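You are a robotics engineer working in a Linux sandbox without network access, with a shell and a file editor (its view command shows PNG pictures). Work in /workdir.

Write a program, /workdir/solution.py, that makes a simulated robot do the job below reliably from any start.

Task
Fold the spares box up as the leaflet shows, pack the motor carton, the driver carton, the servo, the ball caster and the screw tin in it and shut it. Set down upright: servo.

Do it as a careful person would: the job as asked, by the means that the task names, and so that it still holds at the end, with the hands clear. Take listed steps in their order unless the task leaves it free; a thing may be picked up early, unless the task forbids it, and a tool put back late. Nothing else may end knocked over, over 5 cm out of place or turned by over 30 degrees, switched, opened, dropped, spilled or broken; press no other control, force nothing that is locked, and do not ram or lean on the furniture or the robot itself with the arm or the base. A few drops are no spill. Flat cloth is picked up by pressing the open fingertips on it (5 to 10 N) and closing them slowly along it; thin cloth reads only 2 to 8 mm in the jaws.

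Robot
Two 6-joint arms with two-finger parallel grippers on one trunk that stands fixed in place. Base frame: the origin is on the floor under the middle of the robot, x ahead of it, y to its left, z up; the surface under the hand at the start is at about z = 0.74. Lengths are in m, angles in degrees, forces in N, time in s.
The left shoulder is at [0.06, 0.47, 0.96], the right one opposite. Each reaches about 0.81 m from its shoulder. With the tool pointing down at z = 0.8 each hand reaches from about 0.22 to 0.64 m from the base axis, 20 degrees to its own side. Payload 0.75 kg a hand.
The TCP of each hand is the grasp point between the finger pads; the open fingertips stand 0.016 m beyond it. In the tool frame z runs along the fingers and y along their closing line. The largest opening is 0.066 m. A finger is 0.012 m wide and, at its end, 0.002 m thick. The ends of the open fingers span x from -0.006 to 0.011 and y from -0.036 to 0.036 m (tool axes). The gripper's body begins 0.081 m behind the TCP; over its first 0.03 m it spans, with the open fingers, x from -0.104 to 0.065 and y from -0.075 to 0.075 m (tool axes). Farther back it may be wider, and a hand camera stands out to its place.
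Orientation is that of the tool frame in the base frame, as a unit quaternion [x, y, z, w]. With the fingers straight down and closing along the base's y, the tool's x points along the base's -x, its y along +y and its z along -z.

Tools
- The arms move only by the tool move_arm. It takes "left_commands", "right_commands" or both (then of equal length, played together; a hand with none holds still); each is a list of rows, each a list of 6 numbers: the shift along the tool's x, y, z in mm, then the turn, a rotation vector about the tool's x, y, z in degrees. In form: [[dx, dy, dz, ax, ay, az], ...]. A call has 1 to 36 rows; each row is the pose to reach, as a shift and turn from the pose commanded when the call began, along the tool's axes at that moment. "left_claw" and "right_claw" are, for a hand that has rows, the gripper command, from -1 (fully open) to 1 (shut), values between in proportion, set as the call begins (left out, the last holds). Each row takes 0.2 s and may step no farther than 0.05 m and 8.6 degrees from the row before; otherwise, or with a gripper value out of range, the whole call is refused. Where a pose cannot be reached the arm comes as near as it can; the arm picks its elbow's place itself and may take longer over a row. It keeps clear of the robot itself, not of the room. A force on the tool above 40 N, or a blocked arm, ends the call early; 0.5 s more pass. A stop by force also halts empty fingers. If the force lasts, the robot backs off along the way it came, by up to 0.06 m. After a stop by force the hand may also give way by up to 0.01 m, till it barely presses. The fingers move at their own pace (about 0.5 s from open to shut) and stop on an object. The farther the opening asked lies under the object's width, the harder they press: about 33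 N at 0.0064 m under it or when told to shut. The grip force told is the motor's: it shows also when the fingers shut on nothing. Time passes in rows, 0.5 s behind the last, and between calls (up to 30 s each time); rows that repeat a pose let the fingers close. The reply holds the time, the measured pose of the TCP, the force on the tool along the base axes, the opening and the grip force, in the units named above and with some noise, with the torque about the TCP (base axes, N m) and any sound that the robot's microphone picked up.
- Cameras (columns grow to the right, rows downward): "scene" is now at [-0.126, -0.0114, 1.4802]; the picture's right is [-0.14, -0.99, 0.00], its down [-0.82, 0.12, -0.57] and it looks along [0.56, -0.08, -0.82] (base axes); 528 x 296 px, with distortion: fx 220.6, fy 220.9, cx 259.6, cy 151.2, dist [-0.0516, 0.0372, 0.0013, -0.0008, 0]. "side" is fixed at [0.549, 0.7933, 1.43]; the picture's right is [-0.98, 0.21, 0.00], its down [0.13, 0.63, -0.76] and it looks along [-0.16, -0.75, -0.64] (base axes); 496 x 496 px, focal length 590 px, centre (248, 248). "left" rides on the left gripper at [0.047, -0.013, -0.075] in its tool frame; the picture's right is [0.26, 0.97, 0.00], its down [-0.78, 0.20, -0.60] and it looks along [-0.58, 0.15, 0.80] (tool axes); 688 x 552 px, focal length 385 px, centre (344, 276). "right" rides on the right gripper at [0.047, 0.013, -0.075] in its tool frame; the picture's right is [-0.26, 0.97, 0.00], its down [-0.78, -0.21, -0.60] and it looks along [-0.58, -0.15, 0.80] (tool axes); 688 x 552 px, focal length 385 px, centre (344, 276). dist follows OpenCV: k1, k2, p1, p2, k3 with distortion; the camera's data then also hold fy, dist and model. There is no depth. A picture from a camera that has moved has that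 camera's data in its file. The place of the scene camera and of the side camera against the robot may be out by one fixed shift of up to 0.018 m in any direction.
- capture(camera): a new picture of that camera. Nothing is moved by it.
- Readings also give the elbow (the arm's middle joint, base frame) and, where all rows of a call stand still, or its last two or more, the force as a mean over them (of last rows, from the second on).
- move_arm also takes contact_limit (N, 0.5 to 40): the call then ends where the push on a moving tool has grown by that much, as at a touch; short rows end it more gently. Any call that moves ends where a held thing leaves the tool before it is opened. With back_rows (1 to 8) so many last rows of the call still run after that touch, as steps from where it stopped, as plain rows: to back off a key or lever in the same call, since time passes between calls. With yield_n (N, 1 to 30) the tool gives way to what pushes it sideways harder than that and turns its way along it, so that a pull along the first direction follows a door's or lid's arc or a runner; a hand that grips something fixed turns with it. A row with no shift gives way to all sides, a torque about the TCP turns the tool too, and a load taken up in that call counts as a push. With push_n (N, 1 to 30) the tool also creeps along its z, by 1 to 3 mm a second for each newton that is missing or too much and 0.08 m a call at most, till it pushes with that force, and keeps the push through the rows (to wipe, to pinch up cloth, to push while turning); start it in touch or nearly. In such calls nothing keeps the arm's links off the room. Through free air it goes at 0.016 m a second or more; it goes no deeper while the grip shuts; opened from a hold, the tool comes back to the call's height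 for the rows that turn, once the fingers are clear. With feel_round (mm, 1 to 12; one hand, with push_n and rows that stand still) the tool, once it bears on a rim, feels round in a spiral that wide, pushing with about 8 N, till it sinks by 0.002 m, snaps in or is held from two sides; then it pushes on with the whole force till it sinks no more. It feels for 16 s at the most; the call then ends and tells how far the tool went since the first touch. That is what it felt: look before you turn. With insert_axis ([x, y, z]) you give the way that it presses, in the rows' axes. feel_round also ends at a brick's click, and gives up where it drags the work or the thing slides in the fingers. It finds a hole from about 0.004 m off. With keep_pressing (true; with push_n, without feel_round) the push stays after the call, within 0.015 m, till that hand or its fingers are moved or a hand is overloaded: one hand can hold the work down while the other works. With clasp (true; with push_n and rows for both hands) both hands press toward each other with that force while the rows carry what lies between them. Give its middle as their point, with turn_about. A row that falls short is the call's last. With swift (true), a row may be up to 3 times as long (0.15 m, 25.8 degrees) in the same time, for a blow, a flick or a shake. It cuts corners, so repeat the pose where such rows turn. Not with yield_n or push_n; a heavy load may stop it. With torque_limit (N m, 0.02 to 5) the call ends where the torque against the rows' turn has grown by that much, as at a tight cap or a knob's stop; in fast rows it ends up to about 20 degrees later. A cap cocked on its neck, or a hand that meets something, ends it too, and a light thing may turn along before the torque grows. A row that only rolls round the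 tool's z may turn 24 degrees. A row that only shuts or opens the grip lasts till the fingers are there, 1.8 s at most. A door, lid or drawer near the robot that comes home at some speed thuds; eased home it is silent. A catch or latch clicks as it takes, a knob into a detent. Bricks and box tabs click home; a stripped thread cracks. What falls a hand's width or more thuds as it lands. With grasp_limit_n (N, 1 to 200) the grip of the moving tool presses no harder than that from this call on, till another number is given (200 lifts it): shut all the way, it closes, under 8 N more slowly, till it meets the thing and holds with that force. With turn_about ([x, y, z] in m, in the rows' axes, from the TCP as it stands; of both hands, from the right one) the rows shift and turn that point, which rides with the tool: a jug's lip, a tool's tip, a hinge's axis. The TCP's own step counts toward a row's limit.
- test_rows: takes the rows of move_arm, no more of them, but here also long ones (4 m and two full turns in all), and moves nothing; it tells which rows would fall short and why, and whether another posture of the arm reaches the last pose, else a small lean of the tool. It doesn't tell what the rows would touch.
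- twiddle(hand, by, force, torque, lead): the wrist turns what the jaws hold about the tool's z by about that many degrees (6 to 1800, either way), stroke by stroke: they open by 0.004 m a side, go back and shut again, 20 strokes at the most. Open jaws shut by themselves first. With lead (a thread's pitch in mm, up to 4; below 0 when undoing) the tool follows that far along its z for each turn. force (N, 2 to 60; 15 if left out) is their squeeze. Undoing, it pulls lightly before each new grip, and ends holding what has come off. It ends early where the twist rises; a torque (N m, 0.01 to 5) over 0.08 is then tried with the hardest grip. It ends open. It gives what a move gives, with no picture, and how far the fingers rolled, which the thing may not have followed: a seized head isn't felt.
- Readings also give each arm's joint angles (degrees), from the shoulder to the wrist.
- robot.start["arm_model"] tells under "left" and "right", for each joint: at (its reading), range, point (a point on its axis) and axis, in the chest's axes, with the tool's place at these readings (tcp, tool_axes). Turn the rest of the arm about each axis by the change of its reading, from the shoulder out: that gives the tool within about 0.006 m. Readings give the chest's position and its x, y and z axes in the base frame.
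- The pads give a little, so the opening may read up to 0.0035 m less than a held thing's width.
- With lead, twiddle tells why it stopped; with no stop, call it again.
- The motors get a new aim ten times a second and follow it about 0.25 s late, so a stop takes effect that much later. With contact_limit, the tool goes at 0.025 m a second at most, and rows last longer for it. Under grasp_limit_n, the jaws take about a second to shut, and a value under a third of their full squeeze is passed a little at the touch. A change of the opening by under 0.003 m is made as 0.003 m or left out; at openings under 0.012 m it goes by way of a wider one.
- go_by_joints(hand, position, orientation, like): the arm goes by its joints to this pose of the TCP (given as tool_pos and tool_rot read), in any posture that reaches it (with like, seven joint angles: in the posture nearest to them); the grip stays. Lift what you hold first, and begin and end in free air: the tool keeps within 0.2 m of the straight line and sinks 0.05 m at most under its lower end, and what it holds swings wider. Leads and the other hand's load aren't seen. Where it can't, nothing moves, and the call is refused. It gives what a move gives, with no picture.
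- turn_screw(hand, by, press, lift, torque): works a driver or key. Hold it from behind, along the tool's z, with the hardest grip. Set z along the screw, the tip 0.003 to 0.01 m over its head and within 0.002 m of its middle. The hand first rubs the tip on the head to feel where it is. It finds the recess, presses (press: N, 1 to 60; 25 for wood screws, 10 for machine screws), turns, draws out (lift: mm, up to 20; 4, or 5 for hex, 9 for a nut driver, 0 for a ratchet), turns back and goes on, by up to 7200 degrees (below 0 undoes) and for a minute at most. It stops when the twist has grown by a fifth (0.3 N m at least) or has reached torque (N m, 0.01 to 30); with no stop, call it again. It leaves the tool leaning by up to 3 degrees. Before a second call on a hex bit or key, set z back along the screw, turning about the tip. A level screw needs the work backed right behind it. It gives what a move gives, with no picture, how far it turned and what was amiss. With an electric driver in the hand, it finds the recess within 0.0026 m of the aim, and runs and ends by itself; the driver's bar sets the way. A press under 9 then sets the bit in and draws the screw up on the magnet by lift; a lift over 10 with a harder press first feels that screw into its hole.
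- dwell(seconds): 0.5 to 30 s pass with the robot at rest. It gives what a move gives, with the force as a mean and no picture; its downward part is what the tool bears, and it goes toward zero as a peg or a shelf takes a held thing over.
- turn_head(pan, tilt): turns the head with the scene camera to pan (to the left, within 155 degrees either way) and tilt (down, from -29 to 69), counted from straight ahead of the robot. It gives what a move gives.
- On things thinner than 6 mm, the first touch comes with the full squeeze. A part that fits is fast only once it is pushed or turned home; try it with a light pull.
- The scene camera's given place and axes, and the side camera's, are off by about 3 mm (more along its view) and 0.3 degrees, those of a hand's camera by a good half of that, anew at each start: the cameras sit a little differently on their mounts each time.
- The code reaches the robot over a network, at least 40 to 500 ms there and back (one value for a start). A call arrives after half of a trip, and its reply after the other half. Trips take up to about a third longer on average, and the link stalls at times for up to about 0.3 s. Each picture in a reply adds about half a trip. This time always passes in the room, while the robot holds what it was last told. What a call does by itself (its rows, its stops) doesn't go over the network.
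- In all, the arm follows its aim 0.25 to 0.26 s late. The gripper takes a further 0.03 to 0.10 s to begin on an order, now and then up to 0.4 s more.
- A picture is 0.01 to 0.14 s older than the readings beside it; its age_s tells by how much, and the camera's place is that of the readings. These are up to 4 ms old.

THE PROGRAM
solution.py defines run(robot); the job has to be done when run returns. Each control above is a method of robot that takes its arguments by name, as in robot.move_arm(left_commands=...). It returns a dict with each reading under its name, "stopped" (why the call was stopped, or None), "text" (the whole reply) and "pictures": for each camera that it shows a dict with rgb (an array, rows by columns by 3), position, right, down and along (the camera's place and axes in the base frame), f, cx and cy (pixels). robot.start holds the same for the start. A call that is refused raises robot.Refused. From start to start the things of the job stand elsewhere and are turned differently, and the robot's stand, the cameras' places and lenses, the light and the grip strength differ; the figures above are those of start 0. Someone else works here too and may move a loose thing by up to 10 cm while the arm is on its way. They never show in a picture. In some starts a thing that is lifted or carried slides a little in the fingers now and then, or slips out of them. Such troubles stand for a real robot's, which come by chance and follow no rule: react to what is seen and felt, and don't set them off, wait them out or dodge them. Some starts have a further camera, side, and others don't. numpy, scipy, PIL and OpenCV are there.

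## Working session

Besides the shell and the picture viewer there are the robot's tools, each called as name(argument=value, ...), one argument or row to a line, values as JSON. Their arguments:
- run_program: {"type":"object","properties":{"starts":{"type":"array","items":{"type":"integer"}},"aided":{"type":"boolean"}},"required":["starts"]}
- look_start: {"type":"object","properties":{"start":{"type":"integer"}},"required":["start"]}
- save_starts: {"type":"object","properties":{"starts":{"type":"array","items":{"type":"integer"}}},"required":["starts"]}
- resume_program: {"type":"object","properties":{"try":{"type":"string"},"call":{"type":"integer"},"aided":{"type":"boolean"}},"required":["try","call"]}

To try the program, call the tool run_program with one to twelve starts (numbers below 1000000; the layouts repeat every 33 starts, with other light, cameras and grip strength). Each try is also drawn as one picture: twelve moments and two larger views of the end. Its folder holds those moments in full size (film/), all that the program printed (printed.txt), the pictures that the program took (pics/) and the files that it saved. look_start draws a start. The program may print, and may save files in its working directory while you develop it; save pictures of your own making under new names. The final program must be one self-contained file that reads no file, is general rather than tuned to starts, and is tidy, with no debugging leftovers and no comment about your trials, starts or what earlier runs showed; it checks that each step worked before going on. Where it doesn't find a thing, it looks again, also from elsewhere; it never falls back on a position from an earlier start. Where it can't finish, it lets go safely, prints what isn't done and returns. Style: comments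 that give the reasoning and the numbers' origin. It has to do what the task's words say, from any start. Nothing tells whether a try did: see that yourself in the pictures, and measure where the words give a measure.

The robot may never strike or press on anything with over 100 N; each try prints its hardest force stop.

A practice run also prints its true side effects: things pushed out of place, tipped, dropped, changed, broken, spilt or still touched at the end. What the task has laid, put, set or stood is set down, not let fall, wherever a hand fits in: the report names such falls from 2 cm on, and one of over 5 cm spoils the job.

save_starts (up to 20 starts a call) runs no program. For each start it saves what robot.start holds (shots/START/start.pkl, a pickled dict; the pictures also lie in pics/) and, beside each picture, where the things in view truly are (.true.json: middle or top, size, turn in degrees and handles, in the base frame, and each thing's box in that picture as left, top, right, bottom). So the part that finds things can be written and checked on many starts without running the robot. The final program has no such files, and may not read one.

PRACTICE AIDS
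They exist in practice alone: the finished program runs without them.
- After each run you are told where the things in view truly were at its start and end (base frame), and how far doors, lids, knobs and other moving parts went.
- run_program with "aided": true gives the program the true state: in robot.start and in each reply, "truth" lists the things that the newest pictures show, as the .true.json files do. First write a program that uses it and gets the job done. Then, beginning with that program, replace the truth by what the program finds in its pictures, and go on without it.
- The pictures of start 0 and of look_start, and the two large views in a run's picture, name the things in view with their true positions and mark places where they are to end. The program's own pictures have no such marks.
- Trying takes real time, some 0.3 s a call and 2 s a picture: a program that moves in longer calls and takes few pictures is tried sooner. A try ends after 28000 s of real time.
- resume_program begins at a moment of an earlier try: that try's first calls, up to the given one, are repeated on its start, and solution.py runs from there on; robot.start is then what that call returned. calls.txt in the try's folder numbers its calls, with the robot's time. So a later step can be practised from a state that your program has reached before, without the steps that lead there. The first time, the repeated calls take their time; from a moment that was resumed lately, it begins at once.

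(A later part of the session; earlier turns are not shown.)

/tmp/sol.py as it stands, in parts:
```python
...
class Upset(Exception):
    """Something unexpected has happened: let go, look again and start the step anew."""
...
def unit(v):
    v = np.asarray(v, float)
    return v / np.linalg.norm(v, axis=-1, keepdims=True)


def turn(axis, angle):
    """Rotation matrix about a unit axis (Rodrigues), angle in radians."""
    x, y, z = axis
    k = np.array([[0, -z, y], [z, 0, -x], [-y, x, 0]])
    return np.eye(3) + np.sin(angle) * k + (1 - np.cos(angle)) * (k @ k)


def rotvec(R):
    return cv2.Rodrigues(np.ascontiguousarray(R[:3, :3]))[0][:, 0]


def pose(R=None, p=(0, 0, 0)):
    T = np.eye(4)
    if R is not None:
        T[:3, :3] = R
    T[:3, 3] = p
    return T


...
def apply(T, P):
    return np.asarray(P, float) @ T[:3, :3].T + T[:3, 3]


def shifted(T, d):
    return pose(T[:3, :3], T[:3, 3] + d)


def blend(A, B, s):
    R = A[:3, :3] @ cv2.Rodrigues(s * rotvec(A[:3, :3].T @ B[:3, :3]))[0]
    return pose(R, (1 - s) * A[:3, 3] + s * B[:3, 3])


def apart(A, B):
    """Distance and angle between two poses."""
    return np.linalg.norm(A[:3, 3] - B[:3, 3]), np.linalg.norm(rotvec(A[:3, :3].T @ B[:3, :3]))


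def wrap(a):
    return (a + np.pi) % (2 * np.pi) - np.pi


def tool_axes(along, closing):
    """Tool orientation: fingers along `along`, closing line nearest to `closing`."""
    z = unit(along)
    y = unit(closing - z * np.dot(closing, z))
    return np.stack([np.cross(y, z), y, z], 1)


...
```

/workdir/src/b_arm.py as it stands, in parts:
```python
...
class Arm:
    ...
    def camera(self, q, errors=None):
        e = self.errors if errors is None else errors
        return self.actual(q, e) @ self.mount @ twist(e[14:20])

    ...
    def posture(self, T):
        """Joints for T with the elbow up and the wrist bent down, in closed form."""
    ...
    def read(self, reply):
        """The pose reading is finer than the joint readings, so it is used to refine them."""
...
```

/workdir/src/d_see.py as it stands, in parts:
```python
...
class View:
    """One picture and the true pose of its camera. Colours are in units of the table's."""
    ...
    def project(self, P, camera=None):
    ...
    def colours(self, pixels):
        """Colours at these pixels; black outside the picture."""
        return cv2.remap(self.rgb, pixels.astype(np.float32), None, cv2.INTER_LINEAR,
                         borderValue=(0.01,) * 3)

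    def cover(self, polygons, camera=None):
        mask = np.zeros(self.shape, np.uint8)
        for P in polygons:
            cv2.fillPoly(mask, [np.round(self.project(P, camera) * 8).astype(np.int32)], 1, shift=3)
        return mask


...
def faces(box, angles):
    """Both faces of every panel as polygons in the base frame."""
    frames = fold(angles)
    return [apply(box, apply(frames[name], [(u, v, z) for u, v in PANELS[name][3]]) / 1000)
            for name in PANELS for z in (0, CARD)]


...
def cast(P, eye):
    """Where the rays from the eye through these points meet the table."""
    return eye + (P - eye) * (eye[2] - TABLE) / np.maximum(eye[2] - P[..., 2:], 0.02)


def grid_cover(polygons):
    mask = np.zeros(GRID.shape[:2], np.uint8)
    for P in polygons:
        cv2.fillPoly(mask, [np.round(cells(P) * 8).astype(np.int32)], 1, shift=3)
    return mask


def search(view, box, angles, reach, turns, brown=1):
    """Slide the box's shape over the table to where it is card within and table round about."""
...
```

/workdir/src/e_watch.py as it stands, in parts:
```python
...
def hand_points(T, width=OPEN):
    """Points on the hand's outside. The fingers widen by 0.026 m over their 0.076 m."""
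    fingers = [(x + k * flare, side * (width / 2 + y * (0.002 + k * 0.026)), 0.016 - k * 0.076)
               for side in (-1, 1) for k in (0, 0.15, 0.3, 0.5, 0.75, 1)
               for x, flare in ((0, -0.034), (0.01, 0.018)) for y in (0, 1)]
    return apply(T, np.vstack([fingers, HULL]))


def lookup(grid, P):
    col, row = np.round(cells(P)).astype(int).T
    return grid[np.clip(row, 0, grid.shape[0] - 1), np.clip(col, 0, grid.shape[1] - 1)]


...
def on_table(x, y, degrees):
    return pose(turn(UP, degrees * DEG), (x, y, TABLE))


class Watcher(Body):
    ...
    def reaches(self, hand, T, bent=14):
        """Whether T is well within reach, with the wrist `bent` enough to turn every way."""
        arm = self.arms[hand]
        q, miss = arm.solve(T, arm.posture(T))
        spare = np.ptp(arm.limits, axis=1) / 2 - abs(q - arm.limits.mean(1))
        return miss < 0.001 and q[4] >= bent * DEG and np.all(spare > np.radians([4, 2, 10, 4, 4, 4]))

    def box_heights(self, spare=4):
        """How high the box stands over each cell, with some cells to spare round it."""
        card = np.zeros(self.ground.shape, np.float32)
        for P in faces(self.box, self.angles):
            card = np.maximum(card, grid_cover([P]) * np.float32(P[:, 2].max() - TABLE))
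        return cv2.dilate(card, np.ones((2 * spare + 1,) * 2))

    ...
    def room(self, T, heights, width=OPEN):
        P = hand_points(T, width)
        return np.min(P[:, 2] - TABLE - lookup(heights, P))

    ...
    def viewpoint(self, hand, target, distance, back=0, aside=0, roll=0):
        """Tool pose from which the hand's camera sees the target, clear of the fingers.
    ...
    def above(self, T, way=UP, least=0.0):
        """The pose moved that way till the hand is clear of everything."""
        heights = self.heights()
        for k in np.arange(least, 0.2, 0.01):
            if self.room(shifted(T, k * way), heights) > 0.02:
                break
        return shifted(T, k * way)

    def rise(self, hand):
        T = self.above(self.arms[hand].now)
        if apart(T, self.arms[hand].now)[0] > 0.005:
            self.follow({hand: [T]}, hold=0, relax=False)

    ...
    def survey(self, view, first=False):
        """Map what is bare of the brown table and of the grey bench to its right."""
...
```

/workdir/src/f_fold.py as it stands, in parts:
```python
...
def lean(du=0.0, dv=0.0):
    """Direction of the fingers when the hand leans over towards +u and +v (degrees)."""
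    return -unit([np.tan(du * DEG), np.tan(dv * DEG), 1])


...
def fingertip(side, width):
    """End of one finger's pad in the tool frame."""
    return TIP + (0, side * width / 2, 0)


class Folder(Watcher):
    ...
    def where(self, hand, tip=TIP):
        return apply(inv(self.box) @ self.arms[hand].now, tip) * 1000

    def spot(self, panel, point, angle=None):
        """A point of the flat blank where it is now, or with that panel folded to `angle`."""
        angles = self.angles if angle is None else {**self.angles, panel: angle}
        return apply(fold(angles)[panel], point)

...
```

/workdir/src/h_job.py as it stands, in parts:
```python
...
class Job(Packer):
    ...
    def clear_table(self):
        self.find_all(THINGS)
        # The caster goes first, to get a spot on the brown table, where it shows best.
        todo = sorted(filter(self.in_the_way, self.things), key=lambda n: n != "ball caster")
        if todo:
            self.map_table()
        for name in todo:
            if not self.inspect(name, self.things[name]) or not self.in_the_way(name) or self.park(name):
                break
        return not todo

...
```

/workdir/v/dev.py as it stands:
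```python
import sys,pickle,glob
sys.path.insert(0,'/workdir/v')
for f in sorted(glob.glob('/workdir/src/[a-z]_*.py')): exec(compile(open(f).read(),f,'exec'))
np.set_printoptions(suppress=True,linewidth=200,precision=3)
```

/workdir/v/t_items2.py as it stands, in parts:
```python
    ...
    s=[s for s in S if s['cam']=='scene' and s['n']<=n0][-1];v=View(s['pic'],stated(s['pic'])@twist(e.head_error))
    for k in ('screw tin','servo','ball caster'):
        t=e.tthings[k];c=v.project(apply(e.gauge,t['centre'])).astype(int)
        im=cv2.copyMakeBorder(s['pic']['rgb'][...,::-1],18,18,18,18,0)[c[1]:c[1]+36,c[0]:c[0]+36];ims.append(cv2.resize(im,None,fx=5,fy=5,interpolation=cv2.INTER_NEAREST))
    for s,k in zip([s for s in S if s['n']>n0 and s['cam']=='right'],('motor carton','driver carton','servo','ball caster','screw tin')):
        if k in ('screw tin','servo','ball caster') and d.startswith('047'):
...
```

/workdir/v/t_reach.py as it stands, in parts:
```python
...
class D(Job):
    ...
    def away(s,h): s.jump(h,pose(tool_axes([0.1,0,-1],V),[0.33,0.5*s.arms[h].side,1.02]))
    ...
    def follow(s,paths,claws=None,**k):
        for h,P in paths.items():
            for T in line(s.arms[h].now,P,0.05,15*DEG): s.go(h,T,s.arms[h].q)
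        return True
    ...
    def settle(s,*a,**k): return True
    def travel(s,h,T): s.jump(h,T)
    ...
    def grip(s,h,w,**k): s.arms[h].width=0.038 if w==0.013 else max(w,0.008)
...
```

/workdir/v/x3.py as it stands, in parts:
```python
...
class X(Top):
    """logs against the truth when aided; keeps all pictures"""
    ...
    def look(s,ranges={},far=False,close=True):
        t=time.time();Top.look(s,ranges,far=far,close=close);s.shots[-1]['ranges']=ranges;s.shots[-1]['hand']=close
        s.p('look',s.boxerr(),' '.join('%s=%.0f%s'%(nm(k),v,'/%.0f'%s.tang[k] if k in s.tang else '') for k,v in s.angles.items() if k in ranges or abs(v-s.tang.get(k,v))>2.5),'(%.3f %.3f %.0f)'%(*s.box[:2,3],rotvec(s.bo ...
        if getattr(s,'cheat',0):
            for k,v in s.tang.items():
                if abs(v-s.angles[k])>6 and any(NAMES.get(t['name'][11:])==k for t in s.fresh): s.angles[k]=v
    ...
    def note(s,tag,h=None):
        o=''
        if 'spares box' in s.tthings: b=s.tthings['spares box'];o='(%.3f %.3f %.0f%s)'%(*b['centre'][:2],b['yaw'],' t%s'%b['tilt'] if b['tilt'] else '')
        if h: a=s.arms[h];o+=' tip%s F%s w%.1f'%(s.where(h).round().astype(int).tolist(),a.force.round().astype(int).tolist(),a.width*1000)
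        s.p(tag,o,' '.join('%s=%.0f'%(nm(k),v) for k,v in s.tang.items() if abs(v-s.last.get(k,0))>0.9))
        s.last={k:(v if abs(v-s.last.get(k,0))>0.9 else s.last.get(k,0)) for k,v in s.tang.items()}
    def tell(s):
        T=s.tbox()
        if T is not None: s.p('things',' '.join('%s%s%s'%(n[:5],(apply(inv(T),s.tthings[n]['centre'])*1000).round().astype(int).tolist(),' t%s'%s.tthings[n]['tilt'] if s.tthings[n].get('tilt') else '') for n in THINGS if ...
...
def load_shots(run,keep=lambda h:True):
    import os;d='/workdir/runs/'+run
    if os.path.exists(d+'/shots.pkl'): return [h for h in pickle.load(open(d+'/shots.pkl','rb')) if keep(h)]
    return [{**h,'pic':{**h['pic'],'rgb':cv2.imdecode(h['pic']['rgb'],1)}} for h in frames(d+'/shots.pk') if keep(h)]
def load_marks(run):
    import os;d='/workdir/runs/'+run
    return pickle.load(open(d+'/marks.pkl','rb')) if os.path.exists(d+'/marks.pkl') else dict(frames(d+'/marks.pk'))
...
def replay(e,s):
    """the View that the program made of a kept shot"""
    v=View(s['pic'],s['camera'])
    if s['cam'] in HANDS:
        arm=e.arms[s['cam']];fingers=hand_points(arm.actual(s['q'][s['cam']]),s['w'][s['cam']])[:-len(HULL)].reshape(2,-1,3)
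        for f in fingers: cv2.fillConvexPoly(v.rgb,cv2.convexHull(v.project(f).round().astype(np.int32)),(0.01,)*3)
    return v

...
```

View /workdir/pics/t.png

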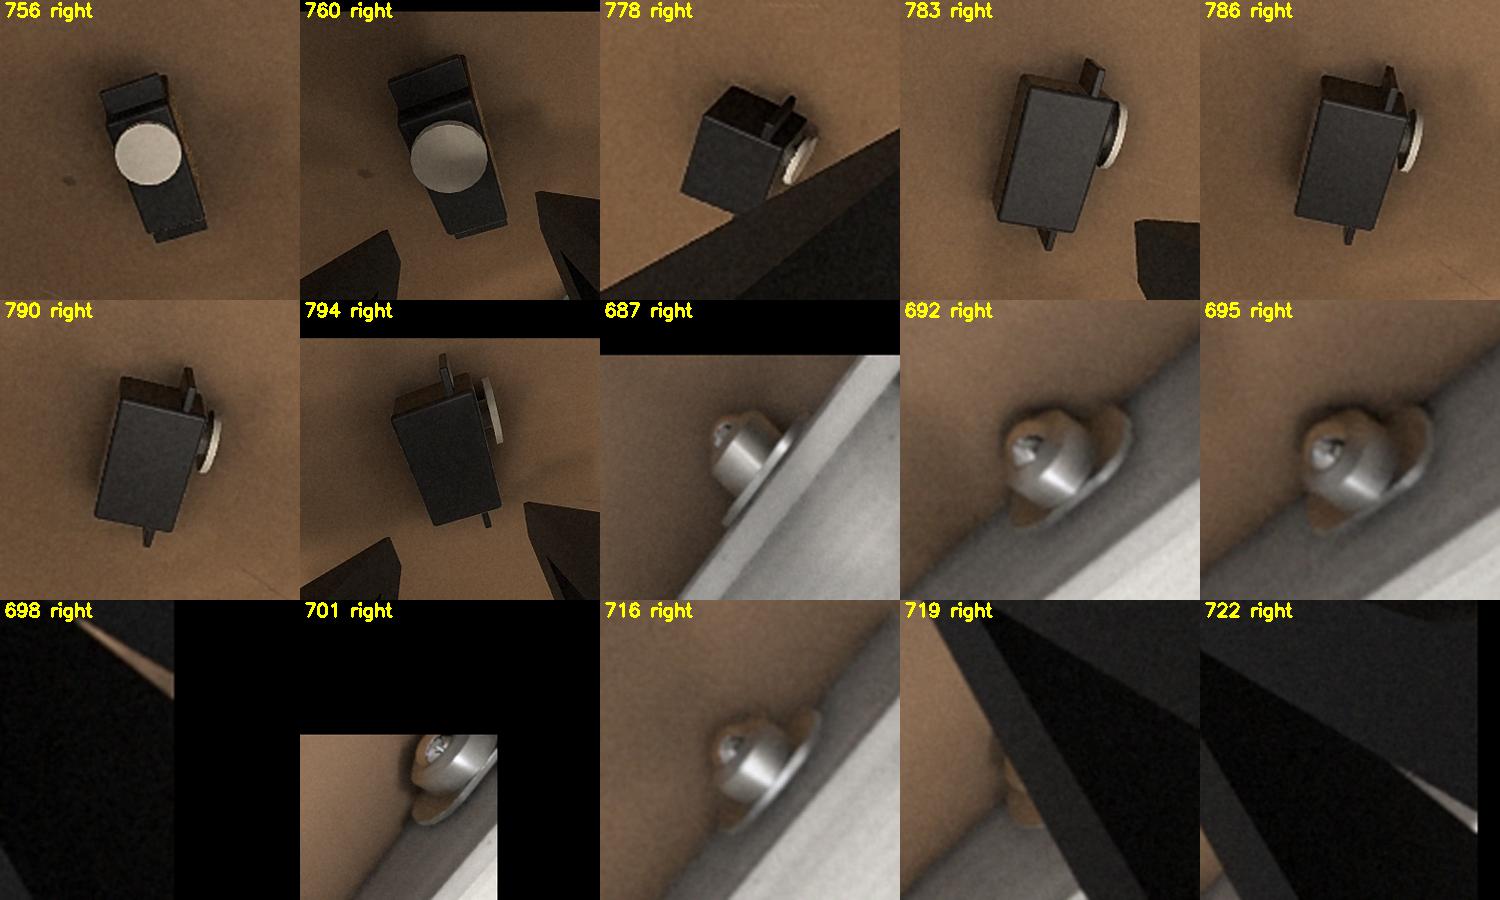

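```bash
cd /workdir; python - <<'E'
import glob,re
for f in sorted(glob.glob('runs/0[56]*/log.txt')):
    L=open(f).read().split('\n')
    for i,l in enumerate(L):
        if 'UPSET' in l and ('held thing' in l or 'slipped' in l):
            b=[x for x in L[max(0,i-6):i] if ' before ' in x];g=[x for x in L[max(0,i-6):i] if ' got ' in x];t=[x for x in L[i:i+4] if ' things ' in x]
            if not b: continue
            name=b[-1].split()[2][:4];m=re.search(name+r'[a-z ]*(\[[^]]*\]( t\d+)?)',t[0]) if t else None
            print(f[5:17],l.split()[0],name,re.search(r'row \d+|slipped',l)[0],re.search(r'tip(\[[^]]*\])',g[-1])[1] if g else '',m and m[1], 'over' if any(' over ' in x for x in L[i-2:i]) else '')
E
```

```text
059_start112 687 moto row 7 [267, -95, 5] [214,-76,15] 
059_start122 105 scre row 5 [6, -225, 6] [-8,-222,10] 
059_start122 712 scre row 11 [-9, -144, 7] [-38,-29,13] 
062_start128 169 driv row 7 [-221, -365, 9] [-165,-370,9] 
063_start138 142 serv row 9 [-151, -225, 7] [-128,-255,15] 
063_start139 147 scre row 5 [-46, -239, 6] [-14,-281,10] 
063_start139 673 ball row 9 [-66, -155, 7] [-35,-90,13] t92 
069_start141 723 ball row 7 [-67, -148, 9] [-66,-129,11] 
069_start143 759 moto row 5 [-75, -223, 7] [-75,-227,15] 
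069_start144 763 serv row 6 [232, -133, 9] [182,-110,10] t90 
069_start146 654 driv row 5 [193, -187, 8] [181,-180,9] 
069_start147 627 moto row 6 [228, -221, 4] [225,-220,15] 
069_start149 689 serv row 5 [-63, -137, 8] [-63,-133,15] 
```

```bash
cd /workdir; cp -r src v/src_069; python - <<'E'
import sys;sys.path.insert(0,'v')
from x3 import *
tiles=[]
for s in load_shots('069_start144',lambda h:h['n'] in (783,786,790,794)):
    v=View(s['pic'],s['camera']);t=s['things']['servo']
    # rectify on the plane of the lying servo's upper face
    T=s['gauge']@pose(turn(UP,t['yaw']*DEG),[*t['centre'][:2],0.76])
    g=np.arange(-0.04,0.04,0.0002);P=apply(T,np.stack(np.meshgrid(g,g,[0],indexing='ij'),-1)[:,:,0])
    im=cv2.remap(s['pic']['rgb'],v.project(P).astype(np.float32),None,cv2.INTER_CUBIC);im=np.clip(im*2.0,0,255).astype(np.uint8)
    for k in range(0,400,25): im[k,::4]=(255,255,0);im[::4,k]=(255,255,0)
    tiles.append(im)
cv2.imwrite('pics/t.png',np.hstack(tiles)[...,::-1])
E
cat v/t_plan.py | head -50
```

```text
"""planning of the things from the state after calibration of aided runs, or saved starts; no robot"""
from x3 import *
import json,time
def truth(n):
    T={}
    for f in glob.glob('/workdir/shots/%d/pics/*true.json'%n):
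        for t in json.load(open(f))['things']: T[t['name']]=t
    return T
TRAY2={**FLAT,'front':90,'rim':90,'inner':90,'back':35,'flap':62,**{(k,s):88 for s in (-1,1) for k in ('side','wing')},**{('ear',s,k):88 for s in (-1,1) for k in (-1,1)}}
def from_start(n):
    st=pickle.load(open('/workdir/shots/%d/start.pkl'%n,'rb'));tr=truth(n)
    class R: start=st
    e=Job(R);pic=st['pictures']['scene'];v=View(pic,stated(pic));b=tr['spares box']
    B=on_table(*b['centre'][:2],b['yaw']);e.box=B
    F=fit([v],search(v,B,FLAT,0.03,range(-3,4,1))[1],FLAT,(0.006,2*DEG),{})[0];v.camera=B@inv(F)@v.camera
    m=np.zeros(v.shape,np.uint8)
    for h in HANDS:
        F_,Bd,L=cloud(e.arms[h],e.arms[h].q,0.066)
        for p_,r in [(p_,4) for p_ in v.project(np.vstack([F_,Bd]))]+[(p_,22) for p_ in v.project(L)]: cv2.circle(m,tuple(int(x) for x in p_),r,1,-1)
    m[v.cover(faces(B,FLAT))>0]=0
    rgb0=v.rgb.copy();v.rgb=cv2.merge([cv2.inpaint(np.uint8(np.clip(v.rgb[...,i]*80,0,255)),m,3,cv2.INPAINT_TELEA) for i in range(3)]).astype(np.float32)/80+0.01
    e.survey(v,True);v.rgb=rgb0
    hid=cv2.remap(m,v.project(GRID).astype(np.float32),None,cv2.INTER_NEAREST)>0
    e.plain|=hid&(GRID[...,0]>0.25)&(GRID[...,1]>e.seam)&(e.ground==0)
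    e.ground[(GRID[...,1]<-0.02)&(GRID[...,1]>e.seam-0.18)&(GRID[...,0]>0.2)&(e.ground[:,[int(cells(np.array([0,.05,0]))[0])]]+0.03<e.ground)]=0
    e.ground[(GRID[...,1]<e.seam+.03)&(GRID[...,1]>e.seam-0.18)&(GRID[...,0]>0.2)]=0
    e.plain|=(GRID[...,0]>0.62)&(GRID[...,0]<0.78)&(GRID[...,1]<e.seam+.03)&(GRID[...,1]>e.seam-0.18)
    e.things={k:on_table(*tr[k]['centre'][:2],tr[k]['yaw']) for k in THINGS}
    return e,v
def from_run(run):
    M=load_marks(run);e=X.__new__(X);e.__dict__.update(M[min(M)]);e.f=open('/dev/null','w');n=min(M)
    s=load_shots(run,lambda h:h['cam']=='scene' and n-3<h['n']<=n)[-1];v=View(s['pic'],s['camera'])
    e.ground=np.maximum(np.clip(2*(GRID[...,0]-0.53),0,0.3),PLATFORM);e.survey(v,True)
    e.things={k:e.gauge@on_table(*s['things'][k]['centre'][:2],s['things'][k]['yaw']) for k in THINGS}
    return e,v
def one(n):
    t0=time.time();e,v=from_start(int(n)) if n.isdigit() else from_run(n)
    im=np.uint8(np.clip(v.colours(v.project(GRID))[...,::-1]*(70,95,125),0,255));im[~e.plain]//=2;im[e.ground>0,2]=200
    for k,T in e.things.items(): cv2.polylines(im,[np.int32(cells(footprint(k,T)))],True,(0,255,255))
    o='%s seam%.2f'%(n[-3:],e.seam)
    def shift(name,g,way):
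        nonlocal o
        how=np.degrees(np.arccos(-g.tool[2,2]));sk=0 if THINGS[name].round else (rotvec(inv(e.things[name])@g.start)[2]/DEG+90)%180-90;e.things[name]=way[-1]
        e.plain[grid_cover([footprint(name,way[0],0.02)])>0]=True;asd=np.degrees(np.arcsin(g.tool[2,1]))
        box=way[-1][2,3]>TABLE+.001
        if not box: cv2.polylines(im,[np.int32(cells(footprint(name,way[-1])))],True,(255,255,0))
        o+=' %s%s%.0f'%(name[:3],'>' if box else '(%.0f,%.0f)'%tuple(way[-1][:2,3]*100),how)+('s%.0f'%sk if abs(sk)>1 else '')+('a%.0f'%asd if abs(asd)>1 else '')+('E' if g.width>THINGS[name].width else '')+('!' if g.cost-0.3*g.lean-1.5*abs(sk)-3*abs(asd)-20*(g.width>THINGS[name].width)>8 else '')
    e.shift=shift
    try:
        for _ in range(14):
```

View /workdir/pics/t.png

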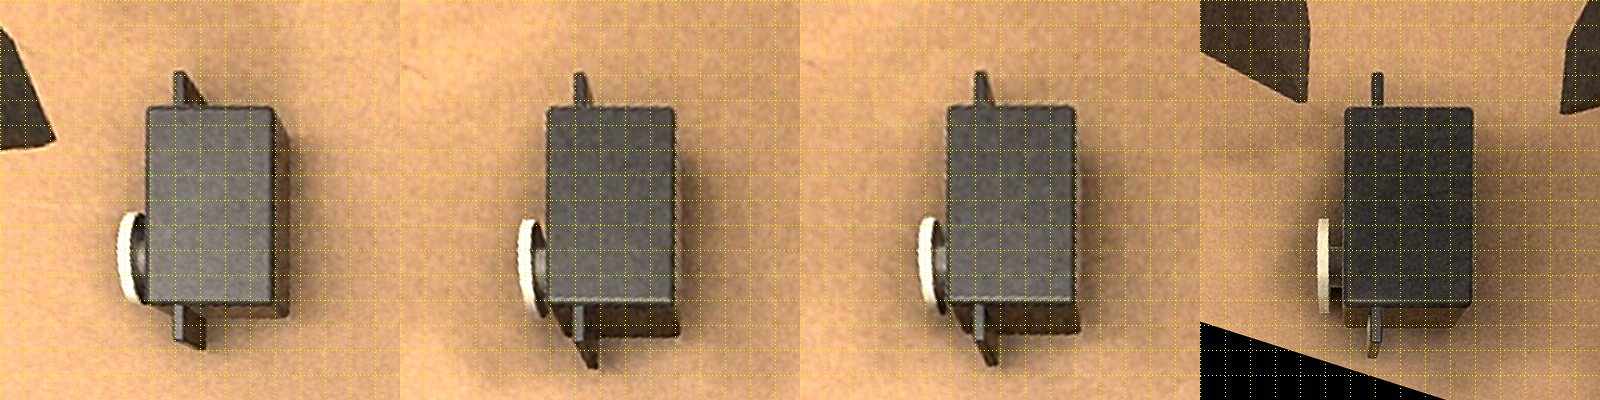

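```bash
cd /workdir; cat > src/g_items.py <<'E'


# ---------------------------------------------------------------- the things to pack

def block(length, width, low, high):
    return np.array(list(product((-length / 2, length / 2), (-width / 2, width / 2), (low, high)))) / 1000


def drum(length, width, low, high):
    return np.array([(length / 2 * np.cos(a), width / 2 * np.sin(a), z)
                     for a in np.arange(0, 360, 20) * DEG for z in (low, high)]) / 1000


# Colour, whether the part that is gripped is round, its width (m), the convex parts (long side
# along x), a white patch on top (x, height, diameter) and the place in the box (mm). The places
# leave room for the fingers between the columns and for the lid's flap in front; the rear ones
# come first, since the hand leans forward.
Thing = namedtuple("Thing", "colour round width parts patch slot")
THINGS = {
    "screw tin": Thing("red", True, 0.042, [drum(42, 42, 0, 20)], (0, 20, 23), (-46, 40)),
    "ball caster": Thing("metal", True, 0.025, [drum(46, 27, 0, 2), drum(25, 25, 0, 18)], None, (6, 42)),
    "motor carton": Thing("green", False, 0.030, [block(70, 30, 0, 30)], None, (52, 10)),
    "driver carton": Thing("blue", False, 0.042, [block(55, 42, 0, 18)], None, (-46, -18)),
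    "servo": Thing("black", False, 0.020, [block(40, 20, 0, 26), block(54, 20, 18, 20)], (10.5, 31, 20), (6, -18)),
}
# The two that can stay lying on a side after a fall, and their full heights (m).
TIPPY = {"ball caster": 0.022, "servo": 0.031}
GRIP = 20               # N: enough against sliding, and gentle with the cartons


def onto_side(name):
    """The pose that lays the thing over on the spot, with its top towards +y."""
    return pose(turn(U, -90 * DEG), (0, -TIPPY[name] / 2, THINGS[name].width / 2))


LYING = {name: THINGS[name]._replace(round=False, width=height, patch=None,
                                     parts=[apply(onto_side(name), part) for part in THINGS[name].parts])
         for name, height in TIPPY.items()}


def marks(c, colour, pale):
    """+1 where the picture has that colour, -1 where it has the ground's, 0 where it cannot tell.

    The ground is the brown table, or `pale`: the grey bench or the box's floor.
    """
    # Tints against a neutral grey; the table has -0.25 and -0.47.
    green, blue, light = np.log(c[..., 1] / c[..., 0]) - 0.25, np.log(c[..., 2] / c[..., 0]) - 0.47, c[..., 1]
    kinds = {"green": np.minimum((green - 0.15) / 0.15, (green - blue - 0.03) / 0.06),
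             "blue": np.minimum((blue - 0.25) / 0.15, (blue - green - 0.08) / 0.08),
             "red": (-green - 0.45) / 0.12}
    coloured = np.max(list(kinds.values()), 0) > 0
    grey = ~coloured & (blue > -0.27) & (light > 0.5)
    # Metal, and the servo's shiny top, are told from pale ground by their brightness against it.
    known = np.float32(grey & pale) + 1e-4
    around = np.where(grey & pale, light, cv2.blur(light * known, (41, 41)) / cv2.blur(known, (41, 41)))
    level = np.log(light / (cv2.medianBlur(np.uint8(np.clip(around * 60, 1, 255)), 61) / 60))
    kinds["metal"] = np.where(grey & ~(pale & (level > -0.19) & (level < 0.13)), 1, -1)
    sheen = np.minimum((1.05 - light) / 0.2, np.where(pale, (-0.45 - level) / 0.15, 1))
    kinds["black"] = np.maximum((0.4 - light) / 0.1, np.minimum(sheen, (blue + 0.32) / 0.08))
    kinds["white"] = np.minimum((light - 0.8) / 0.3, (blue + 0.37) / 0.1)
    mark = np.clip(kinds[colour], -1, 1)
    mark[coloured & (mark < 0 if colour in ("green", "blue", "red") else True) | (light < 0.03)] = 0
    return np.float32(mark)


def locate(view, thing, near, reach, seam, cell=0.001, allowed=None):
    """Slide the thing's outline over the picture, within reach of a pose: best score (to 1) and pose."""
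    middle, m = np.r_[near[:2, 3], TABLE], int(0.085 / cell)
    s = np.arange(-m - int(reach / cell), m + int(reach / cell) + 1) * cell
    P = middle + np.stack(np.meshgrid(s, s, [0], indexing="ij"), -1)[:, :, 0]
    pale = (P[..., 1] < seam + 0.004) | (near[2, 3] > TABLE + 0.001)
    seen, white = (marks(view.colours(view.project(P)), c, pale) for c in (thing.colour, "white"))
    P = P[m:-m, m:-m]
    barred = 0 if allowed is None else ~lookup(allowed, P.reshape(-1, 3)).reshape(P.shape[:2])

    def shadow(T, parts):
        shape = np.zeros((2 * m + 1, 2 * m + 1), np.float32)
        for part in parts:
            Q = (cast(apply(T, part), view.camera[:3, 3]) - middle)[:, 1::-1] / cell + m
            cv2.fillConvexPoly(shape, cv2.convexHull(np.round(Q * 8).astype(np.int32)), 1, shift=3)
        return shape

    found = []
    for a in range(0, {"red": 1, "green": 180, "blue": 180}.get(thing.colour, 360), 3 if cell < 0.002 else 10):
        T = pose(turn(UP, a * DEG), middle)
        shape, score = shadow(T, thing.parts), -1.0 * barred
        ring = cv2.dilate(shape, np.ones((2 * int(0.0095 / cell) + 1,) * 2)) - shape
        if thing.patch:
            x, z, size = thing.patch
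            patch, core = (shadow(T, [drum(d, d, z, z) + (x / 1000, 0, 0)])
                           for d in (size + 2500 * cell, size - 3000 * cell))
            shape *= 1 - patch
            score = score + (cv2.matchTemplate(white, core / core.sum(), cv2.TM_CCORR) - 1) / 5
        score = score + cv2.matchTemplate(seen, shape / shape.sum() - ring / ring.sum(), cv2.TM_CCORR) / 2
        at = np.unravel_index(score.argmax(), score.shape)
        found.append((score[at], pose(T[:3, :3], P[at])))
    return max(found, key=lambda f: f[0])


def footprint(thing, T, margin=0.0):
    size = np.ptp(np.vstack(thing.parts), axis=0) / 2 + margin
    if thing.round:
        return apply(T, drum(2000 * size[0], 2000 * size[0], 0, 0)[::2])
    return apply(T, np.array([(-1, -1), (0, -1), (1, -1), (1, 1), (0, 1), (-1, 1)]) @ np.diag(size)[:2])


def tall(thing):
    return np.vstack(thing.parts)[:, 2].max()


def long(thing):
    return np.ptp(np.vstack(thing.parts)[:, 0])


def hold(thing, width, back, flip, aside):
    """Tool pose with the jaws along y round the thing, the hand leaning `back` along x and `aside`."""
    R = turn(U, aside * DEG) @ tool_axes([np.sin(back * DEG), 0, -np.cos(back * DEG)], flip * V)
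    low = 0.007 + 0.004 * np.sin(back * DEG) + (width / 2 + 0.01) * abs(np.sin(aside * DEG))
    middle = np.array([0, 0, max(0.6 * tall(thing), low + 0.004)])      # the pads cross the thing about there
    return pose(R, middle + R[:, 2] * (middle[2] - low) / -R[2, 2] - R @ TIP)


# The thing's pose once it is in the jaws, the tool's pose against it, its width between the pads,
# the opening that goes round it, and the hand's lean.
Grasp = namedtuple("Grasp", "cost start tool width opening lean")


class Packer(Folder):
    """Finds the loose things and moves them with the right hand.

    self.things holds their poses, and self.shapes their shapes as they stand or lie.
    """

    def __init__(self, robot):
        super().__init__(robot)
        self.things, self.shapes, self.packed = {}, dict(THINGS), set()

    def lying(self, name):
        return self.shapes[name] is not THINGS[name]

    def outline(self, name, margin=0.0):
        return footprint(self.shapes[name], self.things[name], margin)

    def map_table(self):
        for hand in HANDS:
            self.away(hand)
        self.survey(self.view("scene"))

    def without_box(self, view):
        """Black the box out: its shaded walls and bright floor would pass for servo or caster."""
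        view.rgb[cv2.dilate(view.cover(faces(self.box, self.angles)), np.ones((3, 3))) > 0] = 0.01
        return view

    def vacant(self, name):
        """The cells where that thing could stand: within reach, and not taken by anything else."""
        taken = faces(self.box, self.angles) + [self.outline(n, 0.012) for n in self.things if n != name]
        near = np.linalg.norm(GRID - self.arms["right"].shoulder, axis=2) < 0.92
        return (near & (self.ground == 0) & (GRID[..., 0] > 0.24) & (GRID[..., 0] < 0.76)
                & (GRID[..., 1] > self.seam - 0.2) & (grid_cover(taken) == 0))

    def view_of(self, target, distance):
        """The right hand's picture of a point, or None if it cannot get there."""
        T = self.viewpoint("right", target, distance)
        if T is not None:
            self.away("left")
            self.rise("right")
            self.travel("right", T)
            return self.view("right")

    def match(self, name, view, near, reach, allowed):
        """Best score and pose of the thing in a close view, and whether it stands or lies."""
        self.shapes[name] = THINGS[name]
        best = locate(view, THINGS[name], near, reach, self.seam, allowed=allowed)
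        if name in LYING and best[0] < 0.65:
            other = locate(view, LYING[name], near, reach, self.seam, allowed=allowed)
            self.note("  match %s %.2f lying %.2f" % (name, best[0], other[0]))
            if other[0] > max(best[0] + 0.1, 0.55):
                self.shapes[name], best = LYING[name], other
        return best

    def inspect(self, name, near):
        """Measure a thing from close by; False if it is not there."""
        view = self.view_of(near[:3, 3] + UP * 0.01, 0.22)
        score, T = self.match(name, self.without_box(view), near, 0.04, self.vacant(name)) if view else (0, None)
        self.note("inspect %s %.2f%s" % (name, score, " LYING" * self.lying(name)))
        self.things.pop(name, None)
        # Where the thing is not, the score stays under 0.33, or 0.45 for the caster among the leads.
        if score > (0.52 if name == "ball caster" else 0.4):
            self.things[name] = T
        return name in self.things

    def find(self, name, view):
        """Find a thing in a wide view. There it is some ten pixels across, which is enough to
        confirm its place; a new place is only believed after a close look."""
        was, allowed = self.things.get(name), self.vacant(name)
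        if was is not None and name not in self.packed:
            score, T = locate(view, self.shapes[name], was, 0.012, self.seam, 0.003, allowed)
            if score > 0.24 and apart(T, was)[0] < 0.009 or self.inspect(name, was):
                return True
        for _ in range(3):
            score, T = locate(view, THINGS[name], on_table(0.48, -0.12, 0), 0.3, self.seam, 0.003, allowed)
            self.note("find %s %.2f" % (name, score))
            if score < 0.2:
                break
            if self.inspect(name, T):
                return True
            allowed &= np.linalg.norm(GRID - T[:3, 3], axis=2) > 0.04
        return False

    def wide_views(self):
        self.away("right")
        yield self.without_box(self.view("scene"))
        for x, y in ((0.58, -0.14), (0.38, -0.12), (0.55, 0.06), (0.5, -0.3)):
            view = self.view_of(np.array([x, y, TABLE]), 0.36)
            if view:
                yield self.without_box(view)

    def find_all(self, names):
        """Look with the head, then with the right hand from high above. Returns what is missing."""
        # Any grey spot looks a little like the caster, so it is sought where no other thing is.
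        names = sorted(names, key=lambda n: n == "ball caster")
        missing = [name for name, views in zip(names, tee(self.wide_views(), len(names)))
                   if not any(self.find(name, view) for view in views)]
        self.away("right")
        return missing

    def look_inside(self, name, view):
        """The thing's pose on the box's floor, or None."""
        P = apply(inv(self.box), GRID)
        others = [footprint(THINGS[n], self.slot(n), 0.004) for n in self.packed - {name}]
        floor = (abs(P[..., 0]) < 0.08) & (abs(P[..., 1]) < 0.064) & (grid_cover(others) == 0)
        near, reach, least = (self.slot(name), 0.015, 0.25) if name in self.packed else (self.slot(), 0.08, 0.35)
        score, T = self.match(name, view, near, reach, floor)
        self.note("in box %s %.2f %s %s%s" % (name, score, name in self.packed, ((inv(self.slot(name)) @ T)[:2, 3] * 1000).round(), " LYING" * self.lying(name)))
        return shifted(T, UP * CARD / 1000) if score > least else None

    def put_down(self):
        arm = self.arms["right"]
        self.follow({"right": [shifted(arm.now, UP * (TABLE + 0.008 - apply(arm.now, TIP)[2]))]}, contact_limit=15)

    def clutter(self, but):
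        """Heights of all that the fingers have to keep clear of when they take that thing."""
        heights = 0.02 * (~self.plain & (GRID[..., 1] < self.seam - 0.02))
        heights[grid_cover([self.outline(but, 0.03)]) > 0] = 0
        inside = self.things[but][2, 3] > TABLE + 0.001
        # The margin beside the leaflet is for fast moves; a thing may stand within it.
        leaflet = cv2.erode(self.ground, np.ones((1, 7)))
        others = [grid_cover([self.outline(n, 0.006)]) * (tall(self.shapes[n]) + 0.006)
                  for n in self.things if n != but]
        return np.maximum.reduce([heights, leaflet, self.box_heights(1 if inside else 4), *others])

    def handy(self, T):
        return (hand_points(T)[-len(HULL):, 2].min() > TABLE + 0.015
                and all(self.reaches("right", shifted(T, UP * z)) for z in (0, 0.06)))

    def grasps(self, name, square):
        """Ways to take the thing: `square` across its middle, or else in any way that will hold."""
        thing, heights, found = self.shapes[name], self.clutter(name), []
        askew = [(0, 0)] if square or thing.round else list(product(range(-45, 46, 15), (0, 0.014)))
        out = unit((self.things[name][:3, 3] - self.arms["right"].shoulder) * (1, 1, 0))
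        for spin, (skew, off) in product(range(0, 360, 30 if thing.round else 180 if square else 90), askew):
            endwise = bool(spin % 180) and not thing.round
            width, side = (long(thing), thing.width) if endwise else (thing.width, long(thing))
            slope = abs(np.tan(skew * DEG))
            least = (width + 0.01) / np.cos(skew * DEG) + 0.012 * slope       # the pads are 0.012 m wide
            facing = self.things[name] @ pose(turn(UP, spin * DEG))
            jaws = facing @ pose(turn(UP, skew * DEG), -off * U)
            # A pad that meets a corner would flip the thing away.
            if least > OPEN + 0.003 or off + slope * width / 2 > side / 2 - 0.008 or jaws[:3, 0] @ out < -0.3:
                continue
            # The closing jaws turn the thing square to them; a round one is taken to face the hand.
            start = jaws @ pose(turn(UP, -90 * DEG * endwise), off * U)
            for back, flip, aside in product(range(0, 57, 8), (1, -1), (0,) if square else (0, -8, 8, -15, 15)):
                G = hold(thing, width, back, flip, aside)
                upper = max(apply(G, fingertip(k, width))[2] for k in (-1, 1))
                # Where room is short, the jaws are opened no more than need be.
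                for opening in np.minimum([least + 0.008, least], OPEN):
                    short = max(0, -self.room(jaws @ G, heights, opening))
                    if not short:
                        break
                if upper < tall(thing) - 0.005 and short < 0.012 and self.handy(jaws @ G):
                    cost = (0.3 * back + 1.5 * abs(skew) + 3 * abs(aside) + 20 * endwise + 1000 * off
                            + 4000 * short + 8 * (opening == least))
                    found.append(Grasp(cost, start, inv(start) @ jaws @ G, width, opening, back))
        return found

    def passable(self, poses, heights):
        """Whether the right hand can go through these poses, in one posture and with room to spare."""
        joints = np.array([self.arms["right"].posture(T) for T in poses])
        return (abs(np.diff(joints, axis=0)).max() < 30 * DEG and all(self.room(T, heights, 0.04) > 0 for T in poses)
                and all(self.reaches("right", T) for T in poses))

    def route(self, name, start, goal, G):
        """Poses of the thing on a low way to the goal, so that it would not fall far; or None."""
        heights, short = self.heights(), wrap(rotvec(inv(start) @ goal)[2])
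        for via, spin in product((None, (0.46, -0.17), (0.52, -0.26)), (short, short - 2 * np.pi * np.sign(short))):
            stops = np.array([start[:2, 3], via or start[:2, 3], goal[:2, 3]])
            run = np.r_[0, np.cumsum(np.linalg.norm(np.diff(stops, axis=0), axis=1) + 1e-6)]
            way = [pose(turn(UP, s * spin) @ start[:3, :3], [*(np.interp(s * run[-1], run, c) for c in stops.T), TABLE])
                   for s in np.linspace(0, 1, 2 + int(max(run[-1] / 0.025, abs(spin) / (7 * DEG))))]
            lift = np.array([lookup(heights, footprint(self.shapes[name], T)).max() for T in way])
            if lift[2:-1].max(initial=0) > 0.07:
                continue
            lift = np.minimum(np.maximum.reduce([lift, np.r_[lift[1:], 0], np.r_[0, lift[:-1]]]), 0.048) + 0.01
            way = [shifted(T, UP * z) for T, z in zip(way, lift)]
            if self.passable([T @ G for T in way], heights):
                return [start, *way, goal]

    def plan(self, name, grasps, goals, heights=None):
        """The best grasp and way to one of the goals (cost, pose)."""
        options = sorted(product(grasps, goals),
                         key=lambda o: o[0].cost + o[1][0] + 3 * abs(rotvec(inv(o[0].start) @ o[1][1])[2]))
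        fitting = ((grasp, goal) for grasp, (_, goal) in options[:1500]
                   if (heights is None or self.room(goal @ grasp.tool, heights, grasp.width + 0.012) > 0)
                   and self.handy(goal @ grasp.tool))
        for grasp, goal in islice(fitting, 40):
            way = self.route(name, grasp.start, goal, grasp.tool)
            if way:
                return grasp, way

    def righting(self, name, T, heights):
        """The grasp and way that stand the thing up on the spot if it lies at T; or None.

        It is taken by its ends with the hand leaning over its top by about half of a right
        angle, so that the hand leans as much the other way once it stands.
        """
        thing, start = THINGS[name], T @ onto_side(name)
        for spin, tilt, flip in product((0, 50, -50), (45, 38, 52), (1, -1)):
            R = tool_axes([0, np.sin(tilt * DEG), -np.cos(tilt * DEG)], flip * U)
            G = pose(R, (0, thing.width / 2 - 0.008, tall(thing) / 2) - R @ TIP)
            goal = T @ pose(turn(UP, spin * DEG))
            way = [shifted(blend(start, goal, s), UP * 0.025) for s in np.linspace(0, 1, 14)]
            if (all(self.room(W @ G, heights) > 0 and self.handy(W @ G) for W in (start, goal))
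                    and self.passable([W @ G for W in way], heights)):
                width = thing.width if thing.round else long(thing)
                return Grasp(0, start, G, width, OPEN, tilt), [start, *way, goal]

    def shift(self, name, grasp, way):
        """Take the thing and carry it along the way."""
        hand, arm, G = "right", self.arms["right"], grasp.tool
        T = grasp.start @ G
        self.rise(hand)
        self.travel(hand, self.above(T, least=0.06))
        self.follow({hand: [shifted(T, UP * 0.035)]}, claws={hand: grasp.opening}, free=True, grasp_limit_n=200)
        score, seen = locate(self.view(hand, grasp.opening), self.shapes[name], self.things[name], 0.02, self.seam)
        self.note("before %s %.2f %.1f" % (name, score, 1000 * apart(seen, self.things[name])[0]))
        if score < 0.2 or score > 0.65 and apart(seen, self.things[name])[0] > 0.008:
            raise Upset(f"the {name} has been moved")
        self.follow({hand: [T]}, step=0.01)
        if not self.settle(hand, T, 0.002, 2) and apply(arm.now, TIP)[2] > apply(T, TIP)[2] + 0.008:
            raise Upset(f"the fingers do not get down beside the {name}")
        self.grip(hand, 0, rows=6, grasp_limit_n=GRIP)
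        self.note("got", hand)
        if not grasp.width - 0.006 < arm.width < grasp.opening - 0.004:
            raise Upset(f"the {name} is not between the fingers")
        self.load, held = name, min(arm.width, grasp.width)
        self.follow({hand: [W @ G for W in way[1:-1]]}, step=0.02, hold=0, relax=False)
        self.note("over", hand)
        if arm.width < held - 0.012:
            raise Upset(f"the {name} has slipped")
        self.follow({hand: [shifted(way[-1] @ G, UP * 0.012)]}, step=0.015, hold=0, relax=False, onward=True)
        self.follow({hand: [way[-1] @ G]}, step=0.004, onward=True)
        self.settle(hand, way[-1] @ G, 0.003, 1)
        self.note("put", hand)
        self.load, self.things[name] = None, way[-1]
        self.grip(hand, min(max(arm.width, grasp.width) + 0.009, OPEN), grasp_limit_n=200)
        self.rise(hand)

    def at_work(self, P, margin=0.0):
        """Which points lie where the blank and the hands that fold it will sweep the table."""
        return (P[..., 0] < max(0.535, self.edge + 0.28) + margin) & (P[..., 1] > -0.112 - margin)

    def in_the_way(self, name):
        return self.at_work(self.outline(name)).any()

    def free_spots(self, name):
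        """Bare places aside from the work, as (cost, pose)."""
        x, y, _ = np.moveaxis(GRID, 2, 0)
        own = (grid_cover([self.outline(name, 0.025)]) > 0) & (y > self.seam)
        others = grid_cover([self.outline(n) for n in self.things if n != name])
        free = (self.plain | own) & (self.heights(0) == 0) & (others == 0)
        clear = cv2.distanceTransform(np.uint8(free), cv2.DIST_L2, 5) * CELL
        clear[self.at_work(GRID, 0.016)] = 0
        dx, dy, _ = np.moveaxis(GRID - self.arms["right"].shoulder, 2, 0)
        out, bearing = np.hypot(dx, dy), np.arctan2(dy, dx) / DEG
        # Best is a short way, to where the arm is not stretched, on the brown table.
        base = (40 * np.linalg.norm(GRID - self.things[name][:3, 3], axis=2) + 150 * np.clip(out - 0.58, 0, 1)
                + (y < self.seam + 0.02) * (32 if name == "ball caster" else 8))
        base[(y > -0.03) | (out > 0.7) | (out < 0.33)] = np.inf
        spots = []
        for yaw in range(-22, 90, 22):
            shape = footprint(self.shapes[name], on_table(*GRID[12, 12, :2], yaw))
            space = cv2.erode(clear, grid_cover([shape])[:25, :25])
            # A hand that leans far back can hardly turn the thing from facing the shoulder.
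            cost = base + 1500 * np.clip(0.024 - space, 0, 1) + abs(yaw - bearing) * (0.1 + 0.6 * (out > 0.58))
            cost[space < 0.006] = np.inf
            for _ in range(15):
                at = np.unravel_index(cost.argmin(), cost.shape)
                if np.isfinite(cost[at]):
                    spots.append((cost[at], on_table(x[at], y[at], yaw)))
                cost[np.hypot(x - x[at], y - y[at]) < 0.03] = np.inf
        return spots

    def park(self, name):
        """Put the thing on a free spot. If no square grasp is in reach, a slanting one will do."""
        spots, heights = self.free_spots(name), self.clutter(name)
        if self.lying(name):
            # It should come to lie where it can be stood up, whichever way round that will be.
            about_turn = pose(turn(UP, np.pi))
            spots = [(cost + 100 * sum(not self.righting(name, W, heights) for W in (T, T @ about_turn)), T)
                     for cost, T in spots]
        for square in (True, False):
            plan = self.plan(name, self.grasps(name, square), spots, heights)
            if plan:
                self.shift(name, *plan)
                return True
        return False

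    def slot(self, name=None):
        """That thing's place in the box, or else the middle of the box's floor."""
        return self.box @ pose(turn(UP, 90 * DEG), np.r_[THINGS[name].slot if name else (0, 0), CARD] / 1000)

    def stow(self, name):
        """Put the thing in its place in the box, or at least more handily; False if it cannot be moved."""
        if self.lying(name):
            plan = self.righting(name, self.things[name], self.clutter(name))
        else:
            # The hand leans over the front wall, which leaves less room at the front places.
            most = min(25 + 0.35 * (THINGS[name].slot[1] + 18), 40)
            plan = self.plan(name, [g for g in self.grasps(name, True) if g.lean <= most], [(0, self.slot(name))])
        if not plan:
            return self.park(name)
        self.shift(name, *plan)
        if not self.lying(name):
            self.packed.add(name)
        self.shapes[name] = THINGS[name]
        return True
E
cd v; cat > t_lie.py <<'E'
from x3 import *
import time
M=load_marks('069_start144');e=X.__new__(X);e.__dict__.update(M[max(k for k in M if k<760)]);e.shapes=dict(THINGS)
for s in load_shots('069_start144',lambda h:h['n'] in (756,760,783,786,790,794)):
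    v=replay(e,s);t=s['things']['servo'];T=s['gauge']@on_table(*t['centre'][:2],t['yaw'])
    a=locate(v,THINGS['servo'],T,0.02,e.seam);b=locate(v,LYING['servo'],T,0.02,e.seam)
    # best of the other way round
    import x3
    d=inv(T)@b[1]
    print(s['n'],'up %.2f lying %.2f'%(a[0],b[0]),(d[:2,3]*1000).round(),round(rotvec(d)[2]/DEG))
E
python t_lie.py; cat chk.py | head -20
```

```text
756 up 0.81 lying 0.44 [-3. -2.] 171
760 up 0.86 lying 0.47 [-4.  3.] -3
783 up 0.48 lying 0.84 [ 1. -2.] -179
786 up 0.46 lying 0.88 [ 2. -1.] -179
790 up 0.45 lying 0.88 [ 1. -1.] 178
794 up 0.43 lying 0.84 [ 1. -1.] -179
from dev import *
from scipy.spatial import cKDTree
def _box(x,y,z,d=8):
    g=[np.linspace(a,b,max(2,int((b-a)/d)+1)) for a,b in (x,y,z)]
    P=np.stack(np.meshgrid(*g,indexing='ij'),-1).reshape(-1,3)
    on=np.any([(P[:,i]==g[i][0])|(P[:,i]==g[i][-1]) for i in range(3)],0)
    return P[on]
BODY=np.vstack([_box((-35,35),(-78,78),(-112,-75)),_box((-120,-55),(-22,22),(-150,-95)),_box((-55,-35),(-15,15),(-150,-112)),_box((40,65),(-28,28),(-100,-78)),_box((-30,30),(-30,30),(-200,-112))])
def fingers(w):
    P=[]
    for z in np.arange(16,-76,-4.):
        k=min((16-z)/76,1)
        for x in np.linspace(-6-28*k,11+17*k,4):
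            for y in (0,2+26*k):
                P+=[(x,w/2+y,z),(x,-w/2-y,z)]
    return np.array(P)
def cloud(arm,q,w):
    T=arm.actual(q);_,pts,_=arm.chain(q)
    F=apply(T,fingers(w*1000)/1000);Bd=apply(T,BODY/1000)
    links=np.vstack([np.linspace(pts[4],pts[2],25),np.linspace(pts[2],pts[1],20)])
```

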